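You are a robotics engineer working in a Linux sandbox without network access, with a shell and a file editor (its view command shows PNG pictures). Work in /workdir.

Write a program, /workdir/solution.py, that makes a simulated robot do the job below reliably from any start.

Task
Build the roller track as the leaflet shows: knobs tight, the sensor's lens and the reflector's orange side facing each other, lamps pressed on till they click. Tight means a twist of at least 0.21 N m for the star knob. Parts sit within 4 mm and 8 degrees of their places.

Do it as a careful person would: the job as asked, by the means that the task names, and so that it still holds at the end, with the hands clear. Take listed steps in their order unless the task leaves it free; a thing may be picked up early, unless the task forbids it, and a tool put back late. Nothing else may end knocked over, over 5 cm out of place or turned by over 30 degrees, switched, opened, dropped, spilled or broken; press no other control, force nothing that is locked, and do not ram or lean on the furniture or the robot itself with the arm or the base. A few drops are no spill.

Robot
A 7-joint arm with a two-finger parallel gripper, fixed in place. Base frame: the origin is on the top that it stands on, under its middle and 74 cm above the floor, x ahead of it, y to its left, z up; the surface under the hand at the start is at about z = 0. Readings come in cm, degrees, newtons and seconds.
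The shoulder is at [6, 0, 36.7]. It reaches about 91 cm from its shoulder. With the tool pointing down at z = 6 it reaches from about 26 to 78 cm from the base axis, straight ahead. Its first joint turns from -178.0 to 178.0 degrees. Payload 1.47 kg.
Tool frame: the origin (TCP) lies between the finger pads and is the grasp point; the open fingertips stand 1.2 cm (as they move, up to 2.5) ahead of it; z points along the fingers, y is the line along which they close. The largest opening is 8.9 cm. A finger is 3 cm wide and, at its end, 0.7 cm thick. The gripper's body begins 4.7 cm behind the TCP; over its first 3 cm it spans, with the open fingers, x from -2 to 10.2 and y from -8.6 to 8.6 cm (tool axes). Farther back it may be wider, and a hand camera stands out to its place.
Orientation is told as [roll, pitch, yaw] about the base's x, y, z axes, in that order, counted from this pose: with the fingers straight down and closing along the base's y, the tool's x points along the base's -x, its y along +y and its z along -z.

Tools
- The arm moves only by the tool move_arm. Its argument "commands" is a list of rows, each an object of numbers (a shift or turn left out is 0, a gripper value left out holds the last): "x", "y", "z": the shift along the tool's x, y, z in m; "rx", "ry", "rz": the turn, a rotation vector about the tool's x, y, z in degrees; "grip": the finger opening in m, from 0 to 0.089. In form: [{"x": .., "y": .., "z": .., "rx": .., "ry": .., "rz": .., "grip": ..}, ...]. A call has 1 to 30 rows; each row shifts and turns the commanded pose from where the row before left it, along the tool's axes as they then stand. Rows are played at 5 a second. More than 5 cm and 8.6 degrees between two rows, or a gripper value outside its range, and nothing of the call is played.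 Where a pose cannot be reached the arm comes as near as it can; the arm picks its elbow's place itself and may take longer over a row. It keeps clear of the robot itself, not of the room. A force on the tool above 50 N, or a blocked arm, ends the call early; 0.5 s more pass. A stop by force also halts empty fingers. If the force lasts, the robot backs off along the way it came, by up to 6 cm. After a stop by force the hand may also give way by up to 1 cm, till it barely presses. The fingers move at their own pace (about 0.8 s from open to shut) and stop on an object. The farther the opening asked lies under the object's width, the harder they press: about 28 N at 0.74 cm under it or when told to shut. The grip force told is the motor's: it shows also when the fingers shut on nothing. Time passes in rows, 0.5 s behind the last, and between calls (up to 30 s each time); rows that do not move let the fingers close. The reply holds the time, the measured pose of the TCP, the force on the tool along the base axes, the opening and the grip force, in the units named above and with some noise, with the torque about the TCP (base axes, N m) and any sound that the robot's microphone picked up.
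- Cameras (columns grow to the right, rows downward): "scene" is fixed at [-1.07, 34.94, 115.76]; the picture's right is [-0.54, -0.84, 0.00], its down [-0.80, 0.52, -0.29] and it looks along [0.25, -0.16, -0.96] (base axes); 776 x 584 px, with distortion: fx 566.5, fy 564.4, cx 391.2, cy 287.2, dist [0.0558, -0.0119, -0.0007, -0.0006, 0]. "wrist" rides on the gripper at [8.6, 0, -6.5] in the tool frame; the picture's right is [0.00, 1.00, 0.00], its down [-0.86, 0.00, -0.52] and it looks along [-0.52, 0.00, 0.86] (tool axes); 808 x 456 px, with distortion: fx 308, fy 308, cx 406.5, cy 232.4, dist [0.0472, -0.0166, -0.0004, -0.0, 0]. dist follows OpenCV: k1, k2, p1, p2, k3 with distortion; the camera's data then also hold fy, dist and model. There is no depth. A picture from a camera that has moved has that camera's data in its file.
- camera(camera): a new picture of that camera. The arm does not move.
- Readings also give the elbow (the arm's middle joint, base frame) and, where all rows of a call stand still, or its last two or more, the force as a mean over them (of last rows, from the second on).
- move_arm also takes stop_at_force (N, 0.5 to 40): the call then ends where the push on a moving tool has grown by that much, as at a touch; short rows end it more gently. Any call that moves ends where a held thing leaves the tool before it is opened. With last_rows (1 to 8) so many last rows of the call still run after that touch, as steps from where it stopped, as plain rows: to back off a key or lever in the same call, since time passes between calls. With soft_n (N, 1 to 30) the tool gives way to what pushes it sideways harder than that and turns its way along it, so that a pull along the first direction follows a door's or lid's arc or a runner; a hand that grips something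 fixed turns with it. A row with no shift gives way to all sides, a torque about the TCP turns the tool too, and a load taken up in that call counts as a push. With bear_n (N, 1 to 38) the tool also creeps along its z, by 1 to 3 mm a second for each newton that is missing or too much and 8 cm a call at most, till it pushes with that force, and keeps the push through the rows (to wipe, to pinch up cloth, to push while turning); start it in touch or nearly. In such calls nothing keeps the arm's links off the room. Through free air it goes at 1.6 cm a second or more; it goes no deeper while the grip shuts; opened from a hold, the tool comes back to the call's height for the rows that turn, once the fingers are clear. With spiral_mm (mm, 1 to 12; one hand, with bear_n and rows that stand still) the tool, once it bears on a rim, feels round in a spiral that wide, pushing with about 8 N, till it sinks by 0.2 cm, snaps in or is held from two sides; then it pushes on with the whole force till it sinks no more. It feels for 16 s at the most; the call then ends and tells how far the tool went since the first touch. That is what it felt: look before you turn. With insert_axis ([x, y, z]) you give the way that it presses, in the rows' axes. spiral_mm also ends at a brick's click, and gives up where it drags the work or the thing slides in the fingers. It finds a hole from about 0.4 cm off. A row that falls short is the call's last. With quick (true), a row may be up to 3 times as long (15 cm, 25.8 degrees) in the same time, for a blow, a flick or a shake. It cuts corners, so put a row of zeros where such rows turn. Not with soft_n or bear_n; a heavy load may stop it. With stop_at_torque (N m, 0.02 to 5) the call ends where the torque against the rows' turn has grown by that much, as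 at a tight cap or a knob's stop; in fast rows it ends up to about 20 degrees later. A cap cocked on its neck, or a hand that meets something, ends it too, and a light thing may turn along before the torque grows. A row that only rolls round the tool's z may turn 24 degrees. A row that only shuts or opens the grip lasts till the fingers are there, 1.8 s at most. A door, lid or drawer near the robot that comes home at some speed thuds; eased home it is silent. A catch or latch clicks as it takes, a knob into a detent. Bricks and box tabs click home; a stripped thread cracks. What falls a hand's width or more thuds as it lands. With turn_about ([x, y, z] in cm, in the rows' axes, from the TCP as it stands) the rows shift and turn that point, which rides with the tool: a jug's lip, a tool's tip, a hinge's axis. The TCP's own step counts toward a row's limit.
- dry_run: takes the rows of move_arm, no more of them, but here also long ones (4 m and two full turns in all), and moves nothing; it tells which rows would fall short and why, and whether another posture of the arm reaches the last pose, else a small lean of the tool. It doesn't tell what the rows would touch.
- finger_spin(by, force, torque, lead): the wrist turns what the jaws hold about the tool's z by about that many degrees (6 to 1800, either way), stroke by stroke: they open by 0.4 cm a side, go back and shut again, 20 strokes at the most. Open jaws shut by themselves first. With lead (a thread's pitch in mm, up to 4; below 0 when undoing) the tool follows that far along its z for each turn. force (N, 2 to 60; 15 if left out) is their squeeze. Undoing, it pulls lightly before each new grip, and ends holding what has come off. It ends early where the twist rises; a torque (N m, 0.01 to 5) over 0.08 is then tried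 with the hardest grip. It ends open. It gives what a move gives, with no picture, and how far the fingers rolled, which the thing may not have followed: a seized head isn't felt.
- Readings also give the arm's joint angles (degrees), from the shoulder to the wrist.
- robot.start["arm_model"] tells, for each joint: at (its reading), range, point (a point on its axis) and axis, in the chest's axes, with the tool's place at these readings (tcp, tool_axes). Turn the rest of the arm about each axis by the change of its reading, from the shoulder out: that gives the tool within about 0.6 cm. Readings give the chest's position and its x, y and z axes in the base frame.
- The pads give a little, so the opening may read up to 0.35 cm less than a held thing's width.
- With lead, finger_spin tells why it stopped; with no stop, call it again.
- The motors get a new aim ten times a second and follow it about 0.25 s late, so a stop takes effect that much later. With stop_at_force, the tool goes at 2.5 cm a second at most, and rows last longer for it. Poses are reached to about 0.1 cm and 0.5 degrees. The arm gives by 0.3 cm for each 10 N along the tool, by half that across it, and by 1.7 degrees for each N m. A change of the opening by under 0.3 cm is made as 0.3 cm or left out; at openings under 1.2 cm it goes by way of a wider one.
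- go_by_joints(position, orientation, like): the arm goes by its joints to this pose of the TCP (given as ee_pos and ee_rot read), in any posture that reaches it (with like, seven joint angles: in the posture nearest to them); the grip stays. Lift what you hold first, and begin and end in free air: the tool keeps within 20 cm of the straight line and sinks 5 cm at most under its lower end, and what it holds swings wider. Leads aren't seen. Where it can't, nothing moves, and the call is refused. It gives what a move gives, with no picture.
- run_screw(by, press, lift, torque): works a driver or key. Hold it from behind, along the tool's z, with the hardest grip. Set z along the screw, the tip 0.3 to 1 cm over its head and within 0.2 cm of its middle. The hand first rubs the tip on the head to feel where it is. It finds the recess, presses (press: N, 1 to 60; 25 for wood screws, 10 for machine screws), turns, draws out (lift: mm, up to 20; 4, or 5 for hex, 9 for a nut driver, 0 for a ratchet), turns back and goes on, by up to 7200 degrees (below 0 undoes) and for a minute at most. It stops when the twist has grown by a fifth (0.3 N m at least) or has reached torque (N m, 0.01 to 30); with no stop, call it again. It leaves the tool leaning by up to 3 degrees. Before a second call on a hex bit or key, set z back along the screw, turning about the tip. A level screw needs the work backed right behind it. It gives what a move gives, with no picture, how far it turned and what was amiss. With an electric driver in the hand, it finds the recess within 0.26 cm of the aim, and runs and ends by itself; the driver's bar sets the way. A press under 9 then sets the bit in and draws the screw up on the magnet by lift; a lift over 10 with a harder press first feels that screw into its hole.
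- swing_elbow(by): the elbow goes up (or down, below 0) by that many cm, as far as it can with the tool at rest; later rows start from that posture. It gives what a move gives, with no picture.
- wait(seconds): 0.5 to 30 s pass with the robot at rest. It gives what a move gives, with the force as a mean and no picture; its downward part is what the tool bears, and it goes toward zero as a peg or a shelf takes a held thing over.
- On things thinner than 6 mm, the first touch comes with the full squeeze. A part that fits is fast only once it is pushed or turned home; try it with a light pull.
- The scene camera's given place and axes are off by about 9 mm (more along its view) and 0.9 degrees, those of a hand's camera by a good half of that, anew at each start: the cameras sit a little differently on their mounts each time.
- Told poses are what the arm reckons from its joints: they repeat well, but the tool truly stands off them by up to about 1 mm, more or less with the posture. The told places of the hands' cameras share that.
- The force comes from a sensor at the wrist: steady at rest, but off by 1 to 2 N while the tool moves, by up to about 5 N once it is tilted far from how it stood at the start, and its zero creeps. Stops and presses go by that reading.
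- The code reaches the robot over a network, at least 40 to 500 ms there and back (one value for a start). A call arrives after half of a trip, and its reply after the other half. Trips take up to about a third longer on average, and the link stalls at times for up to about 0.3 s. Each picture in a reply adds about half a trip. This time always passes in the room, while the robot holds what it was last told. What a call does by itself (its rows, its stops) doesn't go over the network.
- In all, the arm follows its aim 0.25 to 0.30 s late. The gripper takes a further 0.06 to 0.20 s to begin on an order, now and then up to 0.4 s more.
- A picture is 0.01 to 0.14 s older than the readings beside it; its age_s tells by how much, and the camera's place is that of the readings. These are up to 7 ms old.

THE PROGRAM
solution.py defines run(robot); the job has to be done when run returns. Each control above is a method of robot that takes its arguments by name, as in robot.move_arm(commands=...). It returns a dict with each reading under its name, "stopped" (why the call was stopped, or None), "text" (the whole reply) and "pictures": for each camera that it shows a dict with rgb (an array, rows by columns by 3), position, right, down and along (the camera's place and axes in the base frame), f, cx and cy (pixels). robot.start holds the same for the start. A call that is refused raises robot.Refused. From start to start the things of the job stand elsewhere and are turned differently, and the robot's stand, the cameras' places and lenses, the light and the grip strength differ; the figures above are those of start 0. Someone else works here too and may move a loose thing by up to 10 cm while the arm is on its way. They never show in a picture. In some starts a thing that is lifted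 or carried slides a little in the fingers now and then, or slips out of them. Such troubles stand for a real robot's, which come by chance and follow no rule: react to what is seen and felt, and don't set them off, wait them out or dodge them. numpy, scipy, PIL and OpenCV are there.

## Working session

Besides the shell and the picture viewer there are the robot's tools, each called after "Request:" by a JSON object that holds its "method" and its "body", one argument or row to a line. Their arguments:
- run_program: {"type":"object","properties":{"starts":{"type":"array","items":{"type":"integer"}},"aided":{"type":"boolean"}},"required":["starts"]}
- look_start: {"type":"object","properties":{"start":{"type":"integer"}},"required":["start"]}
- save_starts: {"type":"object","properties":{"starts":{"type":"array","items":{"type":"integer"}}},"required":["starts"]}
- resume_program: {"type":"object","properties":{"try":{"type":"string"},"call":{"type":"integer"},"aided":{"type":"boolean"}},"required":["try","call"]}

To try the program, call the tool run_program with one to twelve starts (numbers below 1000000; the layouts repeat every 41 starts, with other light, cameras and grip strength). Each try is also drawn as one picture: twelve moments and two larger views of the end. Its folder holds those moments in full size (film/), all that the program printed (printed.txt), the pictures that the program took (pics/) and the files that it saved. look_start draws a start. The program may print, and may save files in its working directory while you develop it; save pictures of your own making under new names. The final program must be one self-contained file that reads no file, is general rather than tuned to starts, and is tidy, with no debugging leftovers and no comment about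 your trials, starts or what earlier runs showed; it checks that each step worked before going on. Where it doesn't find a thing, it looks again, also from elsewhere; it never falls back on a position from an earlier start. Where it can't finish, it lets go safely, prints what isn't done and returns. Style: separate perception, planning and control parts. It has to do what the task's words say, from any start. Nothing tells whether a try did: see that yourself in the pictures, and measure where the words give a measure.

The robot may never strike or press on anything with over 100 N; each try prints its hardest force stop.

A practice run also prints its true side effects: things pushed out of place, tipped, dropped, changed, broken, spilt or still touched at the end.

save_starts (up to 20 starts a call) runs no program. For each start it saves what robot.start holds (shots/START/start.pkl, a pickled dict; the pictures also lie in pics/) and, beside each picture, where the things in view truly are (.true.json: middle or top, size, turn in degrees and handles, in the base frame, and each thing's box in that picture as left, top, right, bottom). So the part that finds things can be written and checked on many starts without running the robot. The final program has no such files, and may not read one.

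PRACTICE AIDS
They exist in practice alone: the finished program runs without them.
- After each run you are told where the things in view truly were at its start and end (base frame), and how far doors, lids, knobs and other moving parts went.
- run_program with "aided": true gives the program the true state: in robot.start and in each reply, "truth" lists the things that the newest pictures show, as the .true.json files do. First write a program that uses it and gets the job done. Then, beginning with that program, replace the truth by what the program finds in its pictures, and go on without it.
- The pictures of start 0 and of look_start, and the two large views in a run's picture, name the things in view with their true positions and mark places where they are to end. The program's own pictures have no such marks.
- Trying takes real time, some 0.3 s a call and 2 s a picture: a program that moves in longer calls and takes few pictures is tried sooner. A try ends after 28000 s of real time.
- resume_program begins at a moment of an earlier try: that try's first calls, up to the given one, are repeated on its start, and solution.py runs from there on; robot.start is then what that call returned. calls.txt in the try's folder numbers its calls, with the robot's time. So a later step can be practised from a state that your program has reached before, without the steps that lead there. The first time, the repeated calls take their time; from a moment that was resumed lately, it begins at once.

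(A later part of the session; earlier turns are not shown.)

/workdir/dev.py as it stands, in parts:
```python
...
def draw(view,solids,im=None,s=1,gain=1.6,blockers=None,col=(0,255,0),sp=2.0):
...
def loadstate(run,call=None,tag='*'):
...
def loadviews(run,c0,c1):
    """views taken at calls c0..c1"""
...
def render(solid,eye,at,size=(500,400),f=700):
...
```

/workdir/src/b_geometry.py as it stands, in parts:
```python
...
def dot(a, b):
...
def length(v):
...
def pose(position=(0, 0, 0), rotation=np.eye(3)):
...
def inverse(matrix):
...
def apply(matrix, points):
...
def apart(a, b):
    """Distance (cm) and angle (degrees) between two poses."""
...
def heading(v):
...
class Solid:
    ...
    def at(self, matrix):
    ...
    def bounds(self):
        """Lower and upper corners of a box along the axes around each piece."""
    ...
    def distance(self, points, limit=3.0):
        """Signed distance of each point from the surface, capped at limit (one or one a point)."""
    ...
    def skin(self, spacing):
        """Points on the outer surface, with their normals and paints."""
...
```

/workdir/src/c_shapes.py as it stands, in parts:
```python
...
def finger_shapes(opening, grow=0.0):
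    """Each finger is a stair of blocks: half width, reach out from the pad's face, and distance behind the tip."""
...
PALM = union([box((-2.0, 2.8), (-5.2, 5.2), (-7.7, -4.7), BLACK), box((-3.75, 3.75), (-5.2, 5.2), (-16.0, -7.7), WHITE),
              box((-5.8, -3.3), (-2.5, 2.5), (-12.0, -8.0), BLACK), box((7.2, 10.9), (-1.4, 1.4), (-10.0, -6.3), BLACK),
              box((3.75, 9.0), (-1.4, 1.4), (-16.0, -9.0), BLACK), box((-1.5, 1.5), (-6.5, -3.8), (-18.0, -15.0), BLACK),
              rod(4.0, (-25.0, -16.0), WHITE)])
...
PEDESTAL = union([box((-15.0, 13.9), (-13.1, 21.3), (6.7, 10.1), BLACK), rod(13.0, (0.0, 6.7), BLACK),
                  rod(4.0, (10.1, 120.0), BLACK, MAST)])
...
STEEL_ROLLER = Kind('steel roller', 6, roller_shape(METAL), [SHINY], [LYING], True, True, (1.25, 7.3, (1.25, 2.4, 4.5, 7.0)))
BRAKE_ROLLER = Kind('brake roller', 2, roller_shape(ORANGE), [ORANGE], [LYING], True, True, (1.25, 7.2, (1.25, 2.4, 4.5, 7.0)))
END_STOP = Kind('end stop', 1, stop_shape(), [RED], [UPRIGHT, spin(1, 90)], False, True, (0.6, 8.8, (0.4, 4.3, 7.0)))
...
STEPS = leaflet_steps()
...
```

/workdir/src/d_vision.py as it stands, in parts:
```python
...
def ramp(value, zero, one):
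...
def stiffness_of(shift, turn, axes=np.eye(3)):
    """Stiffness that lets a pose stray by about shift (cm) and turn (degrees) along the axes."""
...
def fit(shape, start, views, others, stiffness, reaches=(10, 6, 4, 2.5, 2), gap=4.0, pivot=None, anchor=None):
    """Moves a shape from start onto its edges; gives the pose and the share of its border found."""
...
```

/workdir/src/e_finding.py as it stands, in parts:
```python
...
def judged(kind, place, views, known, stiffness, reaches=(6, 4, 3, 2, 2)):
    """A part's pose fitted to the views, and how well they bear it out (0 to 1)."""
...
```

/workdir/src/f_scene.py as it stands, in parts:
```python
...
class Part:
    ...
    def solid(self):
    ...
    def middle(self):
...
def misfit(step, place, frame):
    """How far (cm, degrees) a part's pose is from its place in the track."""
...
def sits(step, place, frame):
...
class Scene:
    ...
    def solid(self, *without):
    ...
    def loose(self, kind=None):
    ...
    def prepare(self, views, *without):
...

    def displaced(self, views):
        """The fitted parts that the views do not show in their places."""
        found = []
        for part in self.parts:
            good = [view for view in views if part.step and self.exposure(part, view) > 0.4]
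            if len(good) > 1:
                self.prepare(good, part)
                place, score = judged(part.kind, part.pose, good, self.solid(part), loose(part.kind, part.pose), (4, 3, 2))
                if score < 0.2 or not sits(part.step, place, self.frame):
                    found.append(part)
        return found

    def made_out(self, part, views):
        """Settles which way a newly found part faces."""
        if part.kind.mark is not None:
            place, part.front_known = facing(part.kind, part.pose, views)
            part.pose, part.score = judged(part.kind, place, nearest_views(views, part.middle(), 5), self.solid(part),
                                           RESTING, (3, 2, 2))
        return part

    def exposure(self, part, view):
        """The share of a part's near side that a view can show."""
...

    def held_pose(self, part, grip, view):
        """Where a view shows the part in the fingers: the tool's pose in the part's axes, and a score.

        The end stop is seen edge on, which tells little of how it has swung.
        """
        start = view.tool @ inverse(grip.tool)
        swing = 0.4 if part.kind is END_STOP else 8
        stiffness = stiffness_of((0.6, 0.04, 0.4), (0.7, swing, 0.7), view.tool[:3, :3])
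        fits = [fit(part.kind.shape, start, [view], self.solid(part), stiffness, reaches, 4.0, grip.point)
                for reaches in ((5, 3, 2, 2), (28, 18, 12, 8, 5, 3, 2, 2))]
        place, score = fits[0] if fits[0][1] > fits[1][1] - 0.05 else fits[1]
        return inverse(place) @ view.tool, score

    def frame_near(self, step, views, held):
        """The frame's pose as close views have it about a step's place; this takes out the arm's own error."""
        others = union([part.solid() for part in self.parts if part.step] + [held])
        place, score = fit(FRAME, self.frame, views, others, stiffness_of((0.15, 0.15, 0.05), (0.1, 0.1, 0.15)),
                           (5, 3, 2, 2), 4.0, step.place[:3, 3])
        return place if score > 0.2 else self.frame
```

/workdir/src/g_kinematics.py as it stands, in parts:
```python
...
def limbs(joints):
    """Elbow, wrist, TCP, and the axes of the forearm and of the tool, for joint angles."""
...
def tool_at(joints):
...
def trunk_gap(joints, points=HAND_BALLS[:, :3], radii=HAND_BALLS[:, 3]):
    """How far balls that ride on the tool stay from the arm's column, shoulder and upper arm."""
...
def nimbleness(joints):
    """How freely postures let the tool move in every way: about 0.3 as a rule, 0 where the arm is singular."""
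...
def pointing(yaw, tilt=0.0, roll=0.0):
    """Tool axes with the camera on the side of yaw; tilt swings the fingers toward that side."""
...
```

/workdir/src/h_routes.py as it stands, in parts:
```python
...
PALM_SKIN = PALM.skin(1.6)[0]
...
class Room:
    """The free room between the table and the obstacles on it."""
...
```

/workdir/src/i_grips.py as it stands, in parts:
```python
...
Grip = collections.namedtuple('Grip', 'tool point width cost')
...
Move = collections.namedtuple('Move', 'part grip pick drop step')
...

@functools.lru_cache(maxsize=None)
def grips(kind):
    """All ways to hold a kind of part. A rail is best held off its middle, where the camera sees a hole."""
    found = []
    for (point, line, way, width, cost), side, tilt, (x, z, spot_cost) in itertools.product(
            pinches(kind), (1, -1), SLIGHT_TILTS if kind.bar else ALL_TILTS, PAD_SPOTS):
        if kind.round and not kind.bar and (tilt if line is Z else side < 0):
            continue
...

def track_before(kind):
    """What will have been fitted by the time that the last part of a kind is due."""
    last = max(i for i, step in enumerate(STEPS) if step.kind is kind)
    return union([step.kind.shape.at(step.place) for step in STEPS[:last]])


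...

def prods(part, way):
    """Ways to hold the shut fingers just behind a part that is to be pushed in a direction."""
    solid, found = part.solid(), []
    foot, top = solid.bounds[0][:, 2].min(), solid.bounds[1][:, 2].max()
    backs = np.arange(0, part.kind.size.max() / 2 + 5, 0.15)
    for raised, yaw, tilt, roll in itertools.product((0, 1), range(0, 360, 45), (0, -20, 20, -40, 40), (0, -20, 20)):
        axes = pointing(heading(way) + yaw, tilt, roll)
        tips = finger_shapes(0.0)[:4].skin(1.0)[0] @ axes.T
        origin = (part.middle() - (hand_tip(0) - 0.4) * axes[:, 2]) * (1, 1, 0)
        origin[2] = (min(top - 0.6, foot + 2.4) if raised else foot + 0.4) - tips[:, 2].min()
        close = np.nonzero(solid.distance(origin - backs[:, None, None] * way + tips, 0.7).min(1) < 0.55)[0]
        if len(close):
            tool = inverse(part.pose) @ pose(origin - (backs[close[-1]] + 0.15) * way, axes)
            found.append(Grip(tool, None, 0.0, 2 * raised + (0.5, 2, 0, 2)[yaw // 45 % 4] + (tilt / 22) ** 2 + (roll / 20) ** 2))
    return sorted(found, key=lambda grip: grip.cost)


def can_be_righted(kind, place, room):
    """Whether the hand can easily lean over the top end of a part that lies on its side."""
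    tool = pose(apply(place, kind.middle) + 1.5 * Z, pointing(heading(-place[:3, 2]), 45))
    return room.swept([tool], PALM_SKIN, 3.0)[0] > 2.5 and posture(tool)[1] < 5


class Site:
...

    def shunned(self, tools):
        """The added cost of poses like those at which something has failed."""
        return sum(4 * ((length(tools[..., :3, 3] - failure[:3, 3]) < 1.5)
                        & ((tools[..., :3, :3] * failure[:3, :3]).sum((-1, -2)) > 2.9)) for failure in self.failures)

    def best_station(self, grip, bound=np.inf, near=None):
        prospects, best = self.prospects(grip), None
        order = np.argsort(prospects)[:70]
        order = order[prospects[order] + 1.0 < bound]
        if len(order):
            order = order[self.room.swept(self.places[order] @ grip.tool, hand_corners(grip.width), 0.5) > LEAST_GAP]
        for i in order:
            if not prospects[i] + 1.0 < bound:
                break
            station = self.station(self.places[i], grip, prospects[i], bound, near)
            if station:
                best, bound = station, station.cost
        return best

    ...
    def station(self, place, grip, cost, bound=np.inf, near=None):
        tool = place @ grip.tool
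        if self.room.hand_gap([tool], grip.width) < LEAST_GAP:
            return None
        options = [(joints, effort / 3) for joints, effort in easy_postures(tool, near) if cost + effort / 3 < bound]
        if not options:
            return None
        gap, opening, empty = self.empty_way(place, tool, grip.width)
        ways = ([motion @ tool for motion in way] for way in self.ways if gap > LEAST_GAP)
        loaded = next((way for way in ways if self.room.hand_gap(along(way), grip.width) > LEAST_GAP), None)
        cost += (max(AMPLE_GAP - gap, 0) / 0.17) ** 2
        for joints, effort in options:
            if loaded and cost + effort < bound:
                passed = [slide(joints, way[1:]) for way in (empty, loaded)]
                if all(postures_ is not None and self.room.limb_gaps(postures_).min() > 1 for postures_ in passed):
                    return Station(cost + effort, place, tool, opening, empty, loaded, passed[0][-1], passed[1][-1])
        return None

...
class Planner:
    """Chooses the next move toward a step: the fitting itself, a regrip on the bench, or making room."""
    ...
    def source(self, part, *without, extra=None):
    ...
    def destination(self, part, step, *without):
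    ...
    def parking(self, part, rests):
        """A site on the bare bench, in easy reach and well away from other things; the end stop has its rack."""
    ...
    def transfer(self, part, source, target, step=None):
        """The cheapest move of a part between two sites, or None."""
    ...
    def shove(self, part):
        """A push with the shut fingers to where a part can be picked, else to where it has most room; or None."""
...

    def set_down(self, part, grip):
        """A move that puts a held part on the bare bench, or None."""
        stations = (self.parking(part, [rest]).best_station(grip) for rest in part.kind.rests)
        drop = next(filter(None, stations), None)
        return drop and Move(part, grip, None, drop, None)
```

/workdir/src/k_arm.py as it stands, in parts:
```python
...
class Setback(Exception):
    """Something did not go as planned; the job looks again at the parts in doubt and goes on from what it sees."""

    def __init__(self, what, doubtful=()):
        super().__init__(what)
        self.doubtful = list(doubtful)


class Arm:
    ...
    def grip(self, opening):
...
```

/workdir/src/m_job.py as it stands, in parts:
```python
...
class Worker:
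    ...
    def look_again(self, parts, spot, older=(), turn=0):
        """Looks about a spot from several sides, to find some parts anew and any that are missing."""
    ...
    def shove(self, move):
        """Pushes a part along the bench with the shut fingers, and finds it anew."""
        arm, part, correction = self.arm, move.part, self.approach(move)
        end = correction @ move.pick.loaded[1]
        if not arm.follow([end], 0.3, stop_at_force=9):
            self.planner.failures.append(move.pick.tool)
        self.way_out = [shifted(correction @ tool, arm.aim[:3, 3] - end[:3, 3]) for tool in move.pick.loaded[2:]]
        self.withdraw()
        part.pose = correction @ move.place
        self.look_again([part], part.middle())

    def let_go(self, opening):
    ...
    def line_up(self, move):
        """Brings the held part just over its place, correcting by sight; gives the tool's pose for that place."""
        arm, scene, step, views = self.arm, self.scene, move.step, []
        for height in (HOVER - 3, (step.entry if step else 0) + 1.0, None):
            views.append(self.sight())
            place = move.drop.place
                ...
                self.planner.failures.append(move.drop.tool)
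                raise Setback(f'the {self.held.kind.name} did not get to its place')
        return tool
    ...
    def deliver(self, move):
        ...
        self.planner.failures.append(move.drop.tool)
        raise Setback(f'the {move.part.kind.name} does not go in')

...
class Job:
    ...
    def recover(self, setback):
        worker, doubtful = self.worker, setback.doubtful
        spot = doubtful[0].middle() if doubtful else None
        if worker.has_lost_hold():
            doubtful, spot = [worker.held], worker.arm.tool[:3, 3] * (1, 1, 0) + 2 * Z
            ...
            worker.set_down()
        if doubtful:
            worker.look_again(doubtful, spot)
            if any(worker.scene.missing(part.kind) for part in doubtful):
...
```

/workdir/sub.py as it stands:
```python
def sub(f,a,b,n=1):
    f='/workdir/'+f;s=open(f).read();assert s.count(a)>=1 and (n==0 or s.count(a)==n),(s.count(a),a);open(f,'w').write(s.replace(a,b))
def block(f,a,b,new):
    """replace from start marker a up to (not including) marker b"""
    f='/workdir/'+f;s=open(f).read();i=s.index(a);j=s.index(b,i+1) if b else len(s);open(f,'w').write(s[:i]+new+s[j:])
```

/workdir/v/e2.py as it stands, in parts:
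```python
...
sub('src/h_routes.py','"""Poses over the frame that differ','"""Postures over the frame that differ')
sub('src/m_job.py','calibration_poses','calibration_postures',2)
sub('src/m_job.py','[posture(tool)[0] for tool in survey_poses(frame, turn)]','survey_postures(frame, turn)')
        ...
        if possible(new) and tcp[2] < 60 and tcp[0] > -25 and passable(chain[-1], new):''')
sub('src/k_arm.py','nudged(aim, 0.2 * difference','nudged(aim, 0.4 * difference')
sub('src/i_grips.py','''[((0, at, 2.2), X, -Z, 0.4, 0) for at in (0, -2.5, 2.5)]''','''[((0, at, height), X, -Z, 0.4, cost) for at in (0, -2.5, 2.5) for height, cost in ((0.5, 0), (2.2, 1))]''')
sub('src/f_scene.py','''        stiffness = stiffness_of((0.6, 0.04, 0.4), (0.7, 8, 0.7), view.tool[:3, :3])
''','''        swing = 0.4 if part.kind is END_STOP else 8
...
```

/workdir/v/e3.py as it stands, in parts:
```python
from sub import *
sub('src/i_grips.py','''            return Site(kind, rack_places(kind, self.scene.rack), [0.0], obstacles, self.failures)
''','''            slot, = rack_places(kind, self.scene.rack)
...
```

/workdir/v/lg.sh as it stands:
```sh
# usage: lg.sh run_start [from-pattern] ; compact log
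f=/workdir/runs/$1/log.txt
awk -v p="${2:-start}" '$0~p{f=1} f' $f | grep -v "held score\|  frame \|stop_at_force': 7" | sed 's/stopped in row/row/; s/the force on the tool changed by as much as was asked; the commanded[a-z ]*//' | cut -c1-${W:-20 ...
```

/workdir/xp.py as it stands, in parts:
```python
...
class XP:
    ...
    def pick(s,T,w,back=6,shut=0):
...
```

```bash
cd /workdir && cat > v/t3.py <<'E'
from dev import *
d,sc=loadstate('032_start2',255,'look')
views=loadviews('032_start2',256,274)
for p in sc.parts:
    if p.kind is END_STOP: p.step=STEPS[8]
for part in sc.parts:
    if part.step:
        ex=[sc.exposure(part,v) for v in views];good=[v for v,e in zip(views,ex) if e>.4]
        s=''
        if len(good)>1:
            sc.prepare(good,part)
            place,score=judged(part.kind,part.pose,good,sc.solid(part),loose(part.kind,part.pose),(4,3,2))
            p0,s0=judged(part.kind,sc.frame@part.step.place,good,sc.solid(part),stiffness_of(.05,.3),(2,2))
            s=f'{score:.2f} {np.array(misfit(part.step,place,sc.frame))} stiff {s0:.2f}'
        print(part.step.name,np.array(ex),np.array([length(v.eye-part.middle()) for v in views]).round(),s)
ims=[draw(v,[p.solid() for p in sc.parts if p.step],gain=1.3,sp=6) for v in views[:4]]
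cv2.imwrite('v/a.png',np.vstack([np.hstack(ims[:2]),np.hstack(ims[2:])]))
E
./py v/t3.py; sed -n 150,175p runs/032_start7/log.txt | cut -c1-180
```

```text
roller 7 [1.   0.91 0.94 1.   1.  ] [27. 31. 28. 23. 24.] 0.75 [0.14 0.14] stiff 0.74
roller 8 [1.   0.65 0.94 1.   1.  ] [26. 28. 27. 24. 25.] 0.74 [0.09 0.12] stiff 0.74
roller 2 [0.78 0.46 0.88 0.   0.  ] [41. 50. 44. 31. 33.] 0.79 [0.61 0.59] stiff 0.46
roller 1 [0.26 0.41 0.46 0.   0.  ] [44. 54. 48. 34. 37.] 0.76 [0.25 0.74] stiff 0.55
roller 3 [0.7  0.41 0.75 0.   0.  ] [37. 46. 40. 28. 30.] 0.09 [0.49 2.34] stiff 0.18
roller 4 [0.7  0.83 0.62 0.   0.22] [34. 42. 37. 26. 28.] 0.69 [0.43 3.22] stiff 0.56
roller 5 [0.57 0.87 0.52 0.46 0.24] [31. 38. 34. 24. 26.] 0.55 [0.07 0.57] stiff 0.55
roller 6 [0.7  0.87 0.92 0.85 0.54] [29. 34. 31. 23. 25.] 0.68 [0.06 0.25] stiff 0.64
end stop [0.99 0.95 0.94 0.96 0.96] [25. 25. 24. 25. 25.] 0.70 [ 0.55 22.03] stiff 0.18
   547 #283    held score 0.6 shift [ 0.   -0.    0.03] turn [-0.   -0.    0.02] err [-0.26 -0.04 -0.27]
   547 #283    frame [-0.    0.06  0.  ] [ 0.    0.   -0.01]
   553 #285        move_arm {'stop_at_force': 7} [  0.02 -18.48   9.84] w 0.41 F [0.0, 0.7, -1.5] stopped in row 19: the force on the tool changed by as much as was asked; the comm
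   553 #285    lowered, above 1.74
   558 #286        move_arm {'bear_n': 10, 'spiral_mm': 4} [ -0.12 -18.53   7.71] w 0.41 F [-1.0, 1.4, 5.8] stopped in row 2: it sank and bears again, or is held from two sides; th
   564 #289    refit leave end stop score 0.97 moved [0.2  0.19] err [0.01 0.04 0.01]
   564 #289   look_again [] [  0.2  -18.55   6.5 ]
   588 #305    DISPLACED ['roller 3', 'roller 2']
   588 #305    search 5 views cpu 5.47 [('steel roller', [0.1, 13.4, 5.2], 0.0, 0.59), ('steel roller', [0.6, 9.1, 7.5], -0.02, 0.56)]  []
   588 #305  ADVANCE roller 2
   588 #305  ADVANCE roller 3
   588 #305   MOVE steel roller at [0.6 9.1 7.5] -> roller 3 lean 2,2 cost 0.0,0.2,0.6 op 4.3,3.2 ways 2
   603 #309    refit approach steel roller score 0.41 moved [0.43 1.68] err [0.29 0.12 2.18]
   611 #312  SETBACK the fingers did not close on the steel roller [('steel roller', array([0.4, 8.7, 7.5]))]
   616 #313   look_again ['steel roller'] [0.38 8.72 7.46]
   637 #328    search 5 views cpu 0.55 [('steel roller', [0.2, 8.5, 5.3], 0.0, 0.83)]  []
   637 #328  ADVANCE roller 3
   637 #328  ADVANCE far guide rail
   637 #328   MOVE guide rail at [  6.4 -26.7   1.2] -> far guide rail lean 0,0 cost 0.7,0.6,0.9 op 2.1,2.1 ways 2
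   648 #333    refit approach guide rail score 0.95 moved [0.01 0.19] err [ 0.04 -0.07  0.  ]
   655 #335    grasped w 0.27
   664 #340    held score 0.91 shift [-0.    0.03 -0.1 ] turn [ 0.06 -0.36  0.11] err [0.08 0.01 0.09]
   664 #340    frame [ 0.06 -0.04  0.01] [-0.03  0.   -0.01]
   668 #342    held score 0.91 shift [0.01 0.01 0.01] turn [ 0.05  0.13 -0.09] err [0.09 0.03 0.  ]
   668 #342    frame [ 0.04 -0.04  0.02] [-0.01  0.01  0.01]
   670 #344    held score 0.91 shift [0.   0.   0.01] turn [ 0.02  0.09 -0.03] err [0.05 0.01 0.04]
```

View /workdir/v/a.png

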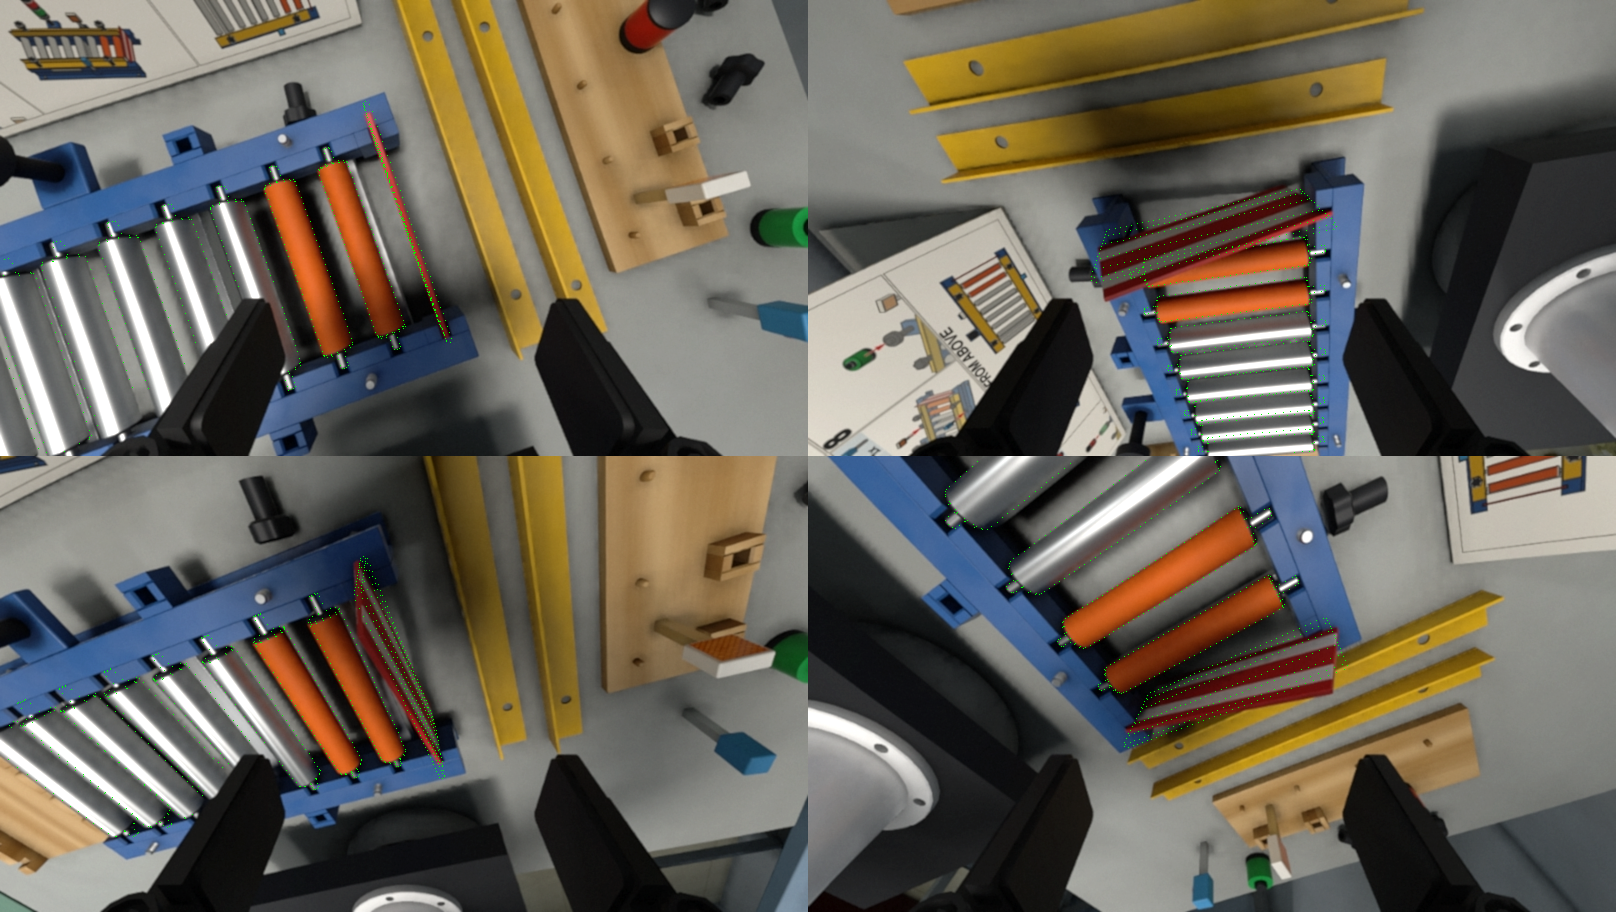

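```bash
cd /workdir && cat > v/t4.py <<'E'
from dev import *
for c in (84,85,105,106,125,126,146,147,207):
    d,sc=loadstate('032_start19',c)
    q=d['joints'];T=tool_at(q)
    print(c,d['tag'],q,T[:3,3],T[:3,2],T[:3,0],'trunk',trunk_gap(q).round(1),'nimble',nimbleness(q).round(2),'elbow',limbs(q)[0],'wrist',limbs(q)[1], d['failures'][-1][:3,3] if d['failures'] else '')
E
./py v/t4.py; sed -n 84,87p runs/032_start19/calls.txt; ls runs/032_start19
```

```text
84 look [ 35.   -6.9  49.1 164.2  13.2  23.   71.6] [10.68 28.26 11.96] [-0.   -0.04 -1.  ] [ 1. -0. -0.] trunk 15.3 nimble 0.2 elbow [ 3.64  3.19 66.2 ] wrist [ 8.33 21.96 36.9 ] 
85 setback [ 45.2  15.2  24.5 160.5 -44.5  10.1 113.3] [10.8  28.09  5.7 ] [ 0.   -0.03 -1.  ] [ 1. -0.  0.] trunk 16.4 nimble 0.15 elbow [13.12 10.26 63.72] wrist [13.71 21.88 30.59] [10.67 27.97  3.  ]
105 look [  35.8   -7.3   48.7  164.5   13.3   22.6 -108.1] [10.64 28.29 12.04] [ 0.   -0.03 -1.  ] [-1.  0. -0.] trunk 15.2 nimble 0.2 elbow [ 3.46  3.03 66.2 ] wrist [ 8.17 21.82 36.91] [10.67 27.97  3.  ]
106 setback [ 45.4  15.   24.6 160.7 -41.2  10.2 -70.1] [10.83 28.04  5.71] [-0.   -0.04 -1.  ] [-1.   -0.01  0.  ] trunk 16.4 nimble 0.15 elbow [13.01 10.22 63.77] wrist [13.57 21.83 30.63] [10.72 27.93  2.99]
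125 look [ 33.2  -5.8  46.3 163.6   9.9  22.8  70.4] [12.7  28.25 11.97] [-0.   -0.04 -1.  ] [ 1.   -0.01 -0.  ] trunk 15.9 nimble 0.2 elbow [ 4.46  3.53 66.22] wrist [10.12 22.01 36.9 ] [10.72 27.93  2.99]
126 setback [ 43.3  15.   23.5 160.2 -40.7  10.3 106.3] [12.73 28.04  5.76] [-0.   -0.03 -1.  ] [ 1.  0. -0.] trunk 16.8 nimble 0.15 elbow [13.47  9.91 63.76] wrist [14.91 21.62 30.68] [12.73 27.93  2.99]
146 look [ 35.4  -8.4  53.8 164.7  16.9  23.2  73.3] [ 8.67 28.23 11.99] [ 0.   -0.03 -1.  ] [ 1. -0.  0.] trunk 14.6 nimble 0.2 elbow [ 2.56  2.75 66.14] wrist [ 6.39 21.82 36.9 ] [12.73 27.93  2.99]
147 setback [ 45.6  15.3  27.6 160.7 -46.   10.8 117.7] [ 8.77 28.08  5.76] [ 0.   -0.03 -1.  ] [1.   0.01 0.  ] trunk 16.1 nimble 0.15 elbow [12.81 10.43 63.73] wrist [12.29 22.24 30.67] [ 8.73 27.92  3.  ]
207 look [ 31.6  -4.6  43.5 162.9   6.7  22.6  69.2] [14.66 28.16 11.95] [ 0.   -0.04 -1.  ] [ 1.   -0.01  0.  ] trunk 16.5 nimble 0.2 elbow [ 5.34  3.84 66.21] wrist [11.88 21.98 36.87] [12.72 27.93  2.99]
84 150.1 s camera
85 153.8 s move_arm
86 157.1 s move_arm
87 158.7 s move_arm
calls.txt
film
film.png
log.txt
pics
printed.txt
solution.py
state
```

```bash
cd /workdir && cat > v/t5.py <<'E'
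from dev import *
d,sc=loadstate('032_start19',320,'advance')
pl=Planner(sc);part=sc.loose(BRAKE_ROLLER)[0]
t=time.time();m=pl.shove(part);print(time.time()-t)
F=inverse(sc.frame)
print(apply(F,part.middle()),part.pose[:3,2])
for T in m.pick.loaded: print(apply(F,T[:3,3]),T[:3,2],T[:3,1])
T=m.pick.tool;tips=apply(inverse(part.pose)@T,finger_shapes(0.0)[:4].skin(1.0)[0]);print(tips.min(0),tips.max(0))
v=loadviews('032_start19',325,341)
a=draw(v[0],[part.solid()],gain=1.4,sp=5);b=draw(v[1],[part.solid()],gain=1.4,sp=5)
hand=finger_shapes(0.0).at(T)+PALM.at(T)
c=render(sc.solid()+hand,part.middle()+(30,-10,14),part.middle()+(0,-6,2),(808,456),900)
T=m.pick.loaded[1];hand=finger_shapes(0.0).at(T)+PALM.at(T)
e=render(sc.solid()+hand,part.middle()+(30,-10,14),part.middle()+(0,-6,2),(808,456),900)
cv2.imwrite('v/a.png',np.vstack([np.hstack([a,b]),np.hstack([c,e])]))
E
./py v/t5.py; awk '$2=="#325"||$2=="#326"||$2=="#327"||$2=="#328"' runs/032_start19/log.txt | cut -c1-250; sed -n 325,328p runs/032_start19/calls.txt
```

```text
11.187186241149902
[22.51 36.72  1.26] [0.11 0.99 0.  ]
[23.45 28.19  4.72] [-0.34 -0.01 -0.94] [ 0.03 -1.   -0.  ]
[23.34 31.79  4.72] [-0.34 -0.01 -0.94] [ 0.03 -1.   -0.  ]
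[23.37 30.99  4.72] [-0.34 -0.01 -0.94] [ 0.03 -1.   -0.  ]
[23.37 30.99 13.72] [-0.34 -0.01 -0.94] [ 0.03 -1.   -0.  ]
[ 0.65 -0.48 -9.76] [ 5.47  3.94 -6.98]
   617 #325    refit approach brake roller score 0.79 moved [0.03 0.12] err [-0.1   0.    0.05]
   631 #328   look_again ['brake roller'] [22.42 39.75  1.25]
325 617.6 s camera
326 623.1 s move_arm
327 626.4 s move_arm
328 631.1 s move_arm
```

View /workdir/v/a.png

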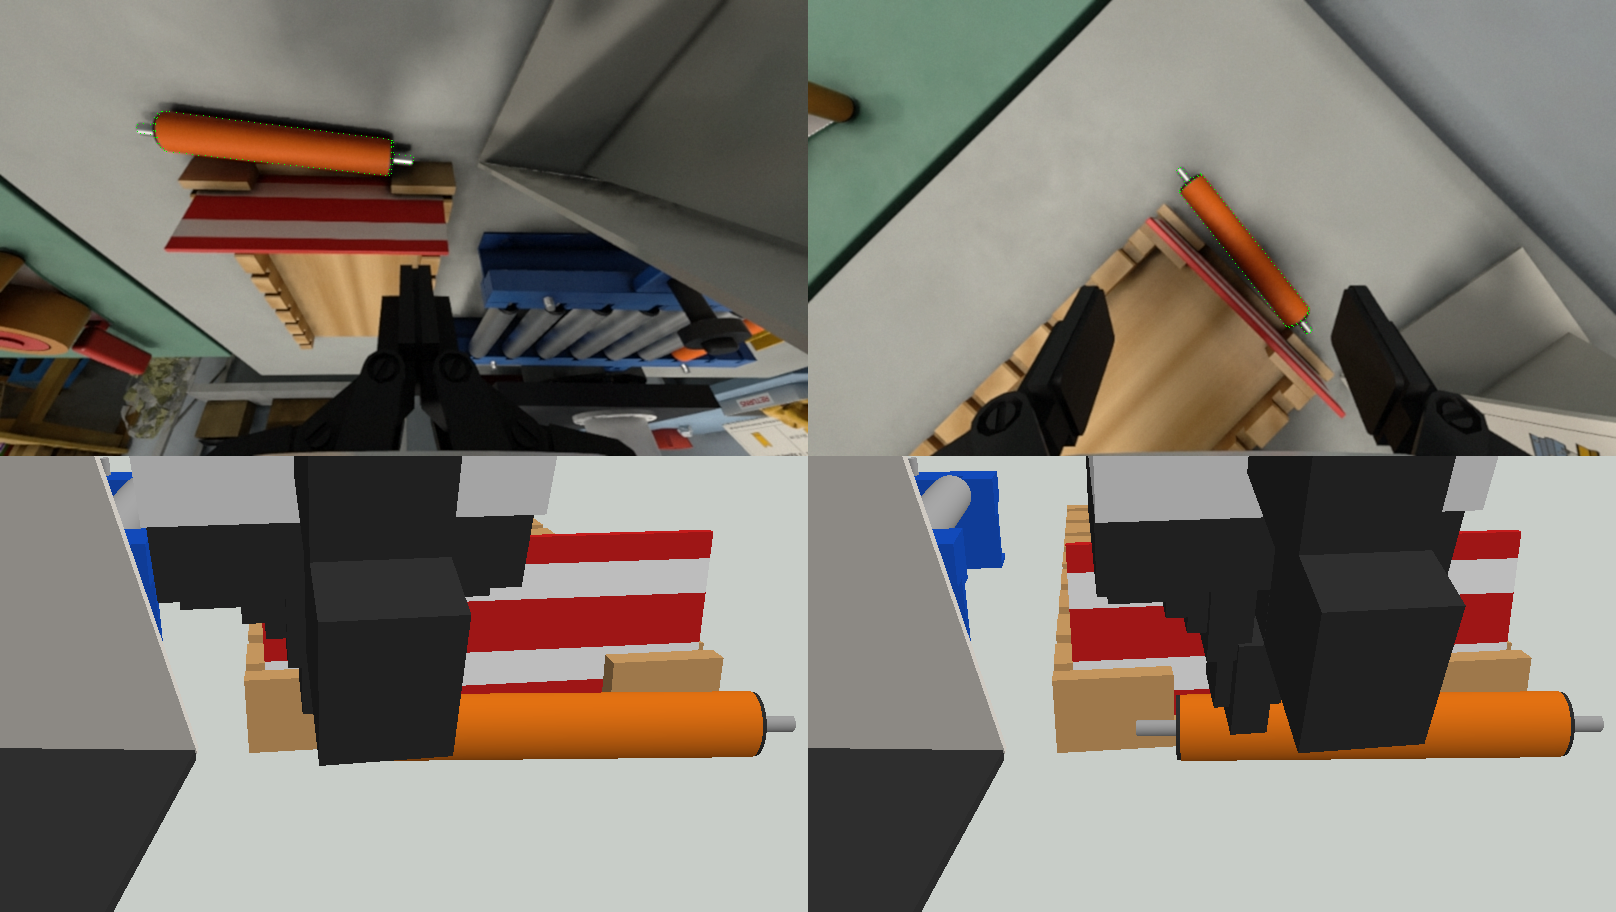

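```bash
cd /workdir && for r in 031_start1 031_start12 031_start28 031_start4 031_start6 032_start2 032_start7 032_start19 032_start22; do a=$(ls -tr --time-style=+%H:%M:%S -l runs/$r/state | sed -n '2p' | awk '{print $6}'); b=$(ls -tr --time-style=+%H:%M:%S -l runs/$r/state | tail -1 | awk '{print $6}'); echo $r $a $b $(ls runs/$r/pics/*.png | wc -l) pics $(tail -1 runs/$r/calls.txt); done; ./py - <<'E'
import os,glob
r='/workdir/runs/032_start22'
fs=sorted(glob.glob(r+'/state/*.pkl'));T={int(l.split()[0]):float(l.split()[1]) for l in open(r+'/calls.txt')}
t0=os.path.getmtime(fs[0])
for f in fs[::14]:
    c=int(os.path.basename(f)[:4]);print(c,T.get(c),round(os.path.getmtime(f)-t0),end=' | ')
E
```

```text
031_start1 04:43:08 05:42:23 175 pics 678 1882.2 s go_by_joints
031_start12 04:43:56 05:46:31 167 pics 663 2158.1 s go_by_joints
031_start28 04:43:44 05:32:03 226 pics 780 1580.7 s go_by_joints
031_start4 04:43:05 05:43:53 171 pics 669 1921.0 s go_by_joints
031_start6 04:43:03 05:42:00 167 pics 668 1858.0 s go_by_joints
032_start2 06:01:53 07:21:48 283 pics 1052 2724.1 s go_by_joints
032_start7 06:01:56 06:59:36 173 pics 663 1930.7 s go_by_joints
032_start19 06:01:51 06:53:03 220 pics 742 1735.5 s go_by_joints
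032_start22 06:01:54 07:11:53 259 pics 921 2275.9 s go_by_joints
5 5.9 0 | 36 37.7 72 | 73 109.7 229 | 118 185.4 373 | 164 273.2 543 | 209 355.1 703 | 254 438.4 859 | 298 521.8 1008 | 351 623.0 1205 | 387 700.2 1358 | 419 741.5 1444 | 449 799.0 1557 | 481 893.0 1781 | 523 975.3 1941 | 573 1071.9 2108 | 619 1146.3 2266 | 672 1535.8 2933 | 732 1790.8 3365 | 778 2024.5 3755 | 809 2070.0 3841 | 855 2152.8 3995 | 910 2248.8 4181 | 
```

```bash
cd /workdir && for s in 2 7 22; do grep -A14 "MOVE end stop" runs/032_start$s/log.txt | grep "held\|lowered\|leave\|MOVE" | cut -c1-130; echo; done; W=170 bash v/lg.sh 032_start22 | grep -A4 "SETBACK" | grep -v "ADVANCE" | cut -c1-220
```

```text
   436 #233   MOVE end stop at [22.  35.5  4.3] -> end stop lean 0,0 cost 0.0,0.2,0.5 op 2.2,2.2 ways 2
   456 #244    held score 0.78 shift [-0.    0.02 -0.04] turn [ 0.24 -0.03  0.06] err [-0.05  0.11 -0.01]
   459 #246    held score 0.81 shift [-0.    0.   -0.02] turn [ 0.02 -0.03 -0.03] err [-0.08  0.06  0.04]
   460 #248    held score 0.83 shift [-0.    0.   -0.02] turn [ 0.01 -0.03 -0.01] err [-0.11  0.05  0.04]
   465 #251    lowered, above 3.17
   480 #255    refit leave end stop score 0.88 moved [0.02 0.23] err [-0.52  0.04  0.01]
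   629 #323   MOVE end stop at [  0.4 -18.5   6.7] -> [22. 35.  4.] lean 10,12 cost 0.0,0.8,0.5 op 2.2,2.2 ways 2
   681 #340    held score 0.69 shift [-0.04  0.    0.1 ] turn [-0.   -0.06 -0.02] err [-0.04 -0.09  0.06]
   683 #342    held score 0.68 shift [-0.  0. -0.] turn [-0.03 -0.05 -0.  ] err [-0.03 -0.06 -0.  ]
   686 #344    held score 0.69 shift [-0.01 -0.   -0.03] turn [-0.04 -0.02  0.02] err [-0.05 -0.06  0.1 ]
   690 #346    lowered, above 0.03
   695 #349    refit leave end stop score 0.87 moved [0.17 0.11] err [-0.07  0.03  0.01]
  1092 #522   MOVE end stop at [21.9 35.5  4.5] -> end stop lean 3,0 cost 0.0,0.3,0.5 op 2.2,2.2 ways 2
  1113 #533    held score 0.8 shift [-0.    0.01  0.17] turn [ 0.13 -0.04  0.02] err [-0.02  0.08  0.07]
  1116 #535    held score 0.82 shift [-0.   -0.    0.01] turn [-0.   -0.02  0.02] err [0.04 0.04 0.  ]
  1117 #537    held score 0.83 shift [-0.    0.   -0.02] turn [ 0.02 -0.02 -0.02] err [0.06 0.09 0.03]
  1123 #539    lowered, above 1.39
  1147 #543    refit leave end stop score 0.96 moved [0.23 0.09] err [-0.03  0.1   0.01]

   500 #258   MOVE end stop at [20.4 33.2  4.3] -> end stop lean 0,0 cost 0.0,0.2,0.5 op 2.2,2.2 ways 2
   522 #269    held score 0.83 shift [-0.01  0.03  0.  ] turn [ 0.49 -0.    0.05] err [ 0.07 -0.05 -0.05]
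   525 #271    held score 0.86 shift [-0.    0.   -0.01] turn [ 0.03 -0.01 -0.04] err [-0.   -0.06  0.01]
   527 #273    held score 0.86 shift [ 0.    0.   -0.01] turn [ 0.   -0.01 -0.  ] err [-0.01  0.02 -0.02]
   534 #276    lowered, above 1.5
   538 #277        move_arm {'bear_n': 10, 'spiral_mm': 4} [ -0.35 -18.54   8.44] w 0.41 F [0.4, -0.1, 0.2] stopped in row 2: it s
   542 #279    held score 0.56 shift [-0.01 -0.01  0.05] turn [-0.16 -0.01 -0.24] err [-0.27  0.02 -0.14]

   522 #298   MOVE end stop at [19.6 38.   4.3] -> end stop lean 0,0 cost 0.0,0.2,0.3 op 2.2,2.2 ways 2
   543 #310    held score 0.77 shift [ 0.01  0.02 -0.02] turn [ 0.37 -0.01  0.19] err [-0.13  0.03  0.04]
   545 #312    held score 0.79 shift [-0.    0.   -0.02] turn [ 0.02 -0.01 -0.02] err [-0.16 -0.01  0.05]
   547 #314    held score 0.78 shift [-0.    0.   -0.01] turn [ 0.   -0.01 -0.  ] err [-0.09  0.01  0.1 ]
   555 #316    lowered, above 0.02
   560 #319    refit leave end stop score 0.97 moved [0.07 0.05] err [-0.06 -0.04 -0.  ]

   137 #88   SETBACK the fingers did not close on the star knob [('star knob', array([ -2.6, -10.4,   1.5]))]
   141 #89    look_again ['star knob'] [ -2.59 -10.44   1.48]
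   153 #100    search 4 views cpu 0.98 [('star knob', [3.3, -8.4, 1.2], 0.2, 0.74)]  []
   153 #100   MOVE red lamp at [ -2.4 -18.1   1.8] -> [-24. -51.   0.] lean 0,0 cost 0.3,0.6,0.0 op 4.9,5.5 ways 2
--
   639 #361  SETBACK the steel roller is not where it was [('steel roller', array([0. , 4.7, 4.6]))]
   639 #361   look_again ['steel roller'] [0.02 4.67 4.63]
   658 #376    search 5 views cpu 0.67 [('steel roller', [0.1, 8.6, 5.3], 0.0, 0.73)]  []
--
   893 #481  SETBACK the guide rail is not where it was [('guide rail', array([  3. , -32.1,   1.2]))]
   893 #481   look_again ['guide rail'] [  2.97 -32.07   1.18]
   913 #498    search 5 views cpu 4.31 [('guide rail', [5.5, -25.1, 1.2], 1.0, 0.87)] MISSING ['sensor']
   913 #498   MOVE guide rail at [  5.5 -25.1   1.2] -> far guide rail lean 0,0 cost 1.1,0.4,1.6 op 2.1,2.1 ways 2
--
  2043 #787  SETBACK the sensor is not where it was [('sensor', array([-24.5, -53.5,   0.7]))]
  2043 #787   look_again ['sensor'] [-24.46 -53.48   0.66]
  2057 #799    search 5 views cpu 0.81 [('sensor', [-17.5, -51.5, 1.1], -0.01, 0.76, 'front?')]  []
  2057 #799   look_again ['sensor'] [-17.49 -51.45   1.07]
```

```bash
cd /workdir && awk '$2>="#533" && $2<="#543" && length($2)==4' runs/032_start2/log.txt | cut -c1-420; grep -h -A16 "MOVE end stop" runs/0{20,27,31}_start*/log.txt | grep "lowered\|bear_n" | cut -c1-150
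```

```text
  1113 #533    held score 0.8 shift [-0.    0.01  0.17] turn [ 0.13 -0.04  0.02] err [-0.02  0.08  0.07]
  1113 #533    frame [-0.05  0.09  0.  ] [ 0.01 -0.    0.03]
  1116 #535    held score 0.82 shift [-0.   -0.    0.01] turn [-0.   -0.02  0.02] err [0.04 0.04 0.  ]
  1116 #535    frame [-0.03  0.07  0.  ] [-0.    0.    0.02]
  1117 #537    held score 0.83 shift [-0.    0.   -0.02] turn [ 0.02 -0.02 -0.02] err [0.06 0.09 0.03]
  1117 #537    frame [-0.06  0.08 -0.01] [-0.01 -0.01  0.01]
  1123 #539        move_arm {'stop_at_force': 7} [ -0.09 -18.51   9.53] w 0.4 F [0.4, -1.2, -0.3] stopped in row 19: the force on the tool changed by as much as was asked; the commanded po [] [] 
  1123 #539    lowered, above 1.39
  1141 #540        move_arm {'bear_n': 10, 'spiral_mm': 4} [ -0.27 -18.59   8.09] w 0.4 F [1.9, 2.1, 10.5] None [] [] t the tool's z of: [250.0, -210.0] the tool went since the first touch: [-0.29, -0.04, -0.11] chest position: [0.01, -0.01, 36.7] chest axes: [[1.0, 0.0, 0.0001], [0.0, 1.0, 0.0], [-0.0001, 0.0, 1.0]]
  1147 #543    refit leave end stop score 0.96 moved [0.23 0.09] err [-0.03  0.1   0.01]
  1147 #543   look_again [] [ -0.23 -18.56   6.5 ]
   417 #224    lowered, above -0.19
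   499 #263    lowered, above 0.04
   501 #236    lowered, above 0.0
   456 #234    lowered, above 0.06
   472 #259    lowered, above -0.14
   523 #279    lowered, above 0.03
   521 #245    lowered, above -0.01
   521 #275    lowered, above 0.2
   484 #262    lowered, above 0.02
   684 #292    lowered, above 0.06
   556 #276    lowered, above -0.09
   596 #289    lowered, above 0.01
   465 #245    lowered, above 0.04
```

```bash
cd /workdir && cat > v/e4.py <<'E'
from sub import *
block('src/f_scene.py','    def displaced(self, views):','    def made_out','''    def displaced(self, views):
        """The fitted parts that close and clear views do not show in their places."""
        found = []
        for part in self.parts:
            good = [view for view in views
                    if part.step and length(view.eye - part.middle()) < 31 and self.exposure(part, view) > 0.65]
            if len(good) > 2:
                self.prepare(good, part)
                (_, there), (place, nearby) = (judged(part.kind, part.pose, good, self.solid(part), stiffness, (4, 3, 2))
                                               for stiffness in (stiffness_of(0.05, 0.3), loose(part.kind, part.pose)))
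                if nearby < 0.15 or (there < 0.6 * nearby and not sits(part.step, place, self.frame)):
                    found.append(part)
        return found

''')
block('src/f_scene.py','    def held_pose(self','    def frame_near','''    def held_pose(self, part, grip, view):
        """Where a view shows the part in the fingers: the tool's pose in the part's axes, and a score.

        The end stop is seen edge on, so it is taken to have swung only if that is plain to see.
        """
        start, axes = view.tool @ inverse(grip.tool), view.tool[:3, :3]
        fits = [fit(part.kind.shape, start, [view], self.solid(part), stiffness_of((0.6, 0.04, 0.4), (0.7, swing, 0.7), axes),
                    reaches, 4.0, grip.point)
                for swing, reaches in ((0.4 if part.kind is END_STOP else 8, (5, 3, 2, 2)), (8, (28, 18, 12, 8, 5, 3, 2, 2)))]
        place, score = fits[0] if fits[0][1] > fits[1][1] - 0.05 else fits[1]
        return inverse(place) @ view.tool, score

''')
block('src/i_grips.py','def prods(part, way):','def can_be_righted','''def prods(part, way):
    """Ways to hold the shut fingers just behind a part that is to be pushed in a direction."""
    solid, found = part.solid(), []
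    foot, top = solid.bounds[0][:, 2].min(), solid.bounds[1][:, 2].max()
    backs = np.arange(0, part.kind.size.max() / 2 + 5, 0.15)
    for raised, yaw, tilt, roll in itertools.product((0, 1), range(0, 360, 45), (0, -20, 20, -40, 40), (0, -20, 20)):
        axes = pointing(heading(way) + yaw, tilt, roll)
        tips = finger_shapes(0.0)[:4].skin(0.5)[0] @ axes.T
        lowest = tips[:, 2].min()
        origin = (part.middle() - tips[tips[:, 2] < lowest + 0.6].mean(0)) * (1, 1, 0)
        origin[2] = (min(top - 0.8, foot + 2.4) if raised else foot + 0.4) - lowest
        gaps = solid.distance(origin - backs[:, None, None] * way + tips[tips[:, 2] < lowest + 3], 0.7).min(1)
        touching = np.nonzero(gaps < -0.15)[0]
        if len(touching) and gaps[touching[-1]:touching[-1] + 8].max() > 0.55:
            tool = inverse(part.pose) @ pose(origin - (backs[touching[-1]] + 0.9) * way, axes)
            found.append(Grip(tool, None, 0.0, 2 * raised + (0.5, 2, 0, 2)[yaw // 45 % 4] + (tilt / 22) ** 2 + (roll / 20) ** 2))
    return sorted(found, key=lambda grip: grip.cost)


''')
block('src/i_grips.py','    def shunned(self, tools):','    def best_station','''    def shunned(self, tools):
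        """The added cost of poses like those at which something has failed; the fingers may have changed sides."""
        costs = 0.0
        for failure in self.failures:
            agree = (tools[..., :3, :3] * failure[:3, :3]).sum(-2)
            costs += 5 * ramp(length(tools[..., :3, 3] - failure[:3, 3]), 4.5, 1.0) * (np.abs(agree).min(-1) > 0.96)
        return costs

''')
sub('src/i_grips.py','''        options = [(joints, effort / 3) for''','''        cost += 6 * (Room(PEDESTAL).gaps(apply(tool, upper_hand(grip.width)), 3.0).min() < 2.2)
        options = [(joints, effort / 3) for''')
sub('src/i_grips.py','''def track_before(kind):''','''@functools.lru_cache(maxsize=None)
def upper_hand(width):
    """Points of the knuckles and the palm, which the arm keeps well off its own pedestal."""
    return np.r_[finger_shapes(round(width + 1.8, 1))[6:].skin(1.2)[0], PALM_SKIN]


def track_before(kind):''')
sub('src/i_grips.py','''6 * (Room(PEDESTAL).gaps(apply(tool, upper_hand(grip.width)), 3.0).min() < 2.2)''','''6 * (PEDESTAL.distance(apply(tool, upper_hand(grip.width)), 3.0).min() < 2.2)''')
block('src/i_grips.py','    def set_down(self, part, grip):',None,'''    def set_down(self, part, grip):
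        """A move that puts a held part on the bare bench, or None. The grip may be a little off the known ones."""
        known = min(grips(part.kind), key=lambda other: np.dot(apart(other.tool, grip.tool), (1, 0.1)))
        sites = (self.parking(part, [rest]) for rest in part.kind.rests)
        drop = next(filter(None, (site.best_station(grip) or site.best_station(known) for site in sites)), None)
        return drop and Move(part, grip, None, drop, None)
''')
sub('src/m_job.py','''        part.pose = correction @ move.place
        self.look_again([part], part.middle())
''','''        before, part.pose = part.middle(), correction @ move.place
        self.look_again([part], part.middle())
        if any(length(other.middle() - before) < 1 for other in self.scene.loose(part.kind)):
            self.planner.failures += [move.pick.tool] * 3
''')
sub('src/k_arm.py','''    """Something did not go as planned; the job looks again at the parts in doubt and goes on from what it sees."""

    def __init__(self, what, doubtful=()):
        super().__init__(what)
        self.doubtful = list(doubtful)
''','''    """Something did not go as planned; the job looks again at a spot or the parts in doubt, and goes on from there."""

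    def __init__(self, what, doubtful=(), spot=None):
        super().__init__(what)
        self.doubtful, self.spot = list(doubtful), doubtful[0].middle() if doubtful else spot
''')
sub('src/m_job.py','''did not get to its place')''','''did not get to its place', spot=place[:3, 3])''')
sub('src/m_job.py','''does not go in')''','''does not go in', spot=move.drop.place[:3, 3])''')
sub('src/m_job.py','''        worker, doubtful = self.worker, setback.doubtful
        spot = doubtful[0].middle() if doubtful else None
''','''        worker, doubtful, spot = self.worker, setback.doubtful, setback.spot
''')
sub('src/m_job.py','''        if doubtful:
            worker.look_again(doubtful, spot)''','''        if spot is not None:
            worker.look_again(doubtful, spot)''')
E
./py v/e4.py; ./py v/t5.py; cat > v/t6.py <<'E'
from dev import *
for run,c0,c1,st in (('032_start2',256,274,255),('032_start7',290,305,289),('032_start22',320,340,319),('031_start28',416,430,415)):
    d,sc=loadstate(run,st);views=loadviews(run,c0,c1)
    for p in sc.parts:
        if p.kind is END_STOP: p.step=STEPS[8];p.pose=sc.frame@STEPS[8].place
    print(run,len(views),[p.step.name for p in sc.displaced(views)])
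d,sc=loadstate('032_start19',81,'advance');pl=Planner(sc)
p=min(sc.loose(STEEL_ROLLER),key=lambda p:length(p.middle()-(10.8,28,1)));m=pl.transfer(p,pl.source(p),pl.destination(p,STEPS[1]),STEPS[1]);print(m.pick.tool,m.pick.cost)
E
./py v/t6.py
```

```text
10.214608907699585
[22.51 36.72  1.26] [0.11 0.99 0.  ]
032_start2 5 []
032_start7 5 []
032_start22 5 []
031_start28 5 ['end stop']
[[ 1.   -0.   -0.   10.67]
 [-0.   -0.99 -0.1  28.09]
 [ 0.    0.1  -0.99  2.99]
 [ 0.    0.    0.    1.  ]] 6.608832951715255Traceback (most recent call last):
  File "/workdir/v/t5.py", line 7, in <module>
    for T in m.pick.loaded: print(apply(F,T[:3,3]),T[:3,2],T[:3,1])
             ^^^^^^
AttributeError: 'NoneType' object has no attribute 'pick'
```

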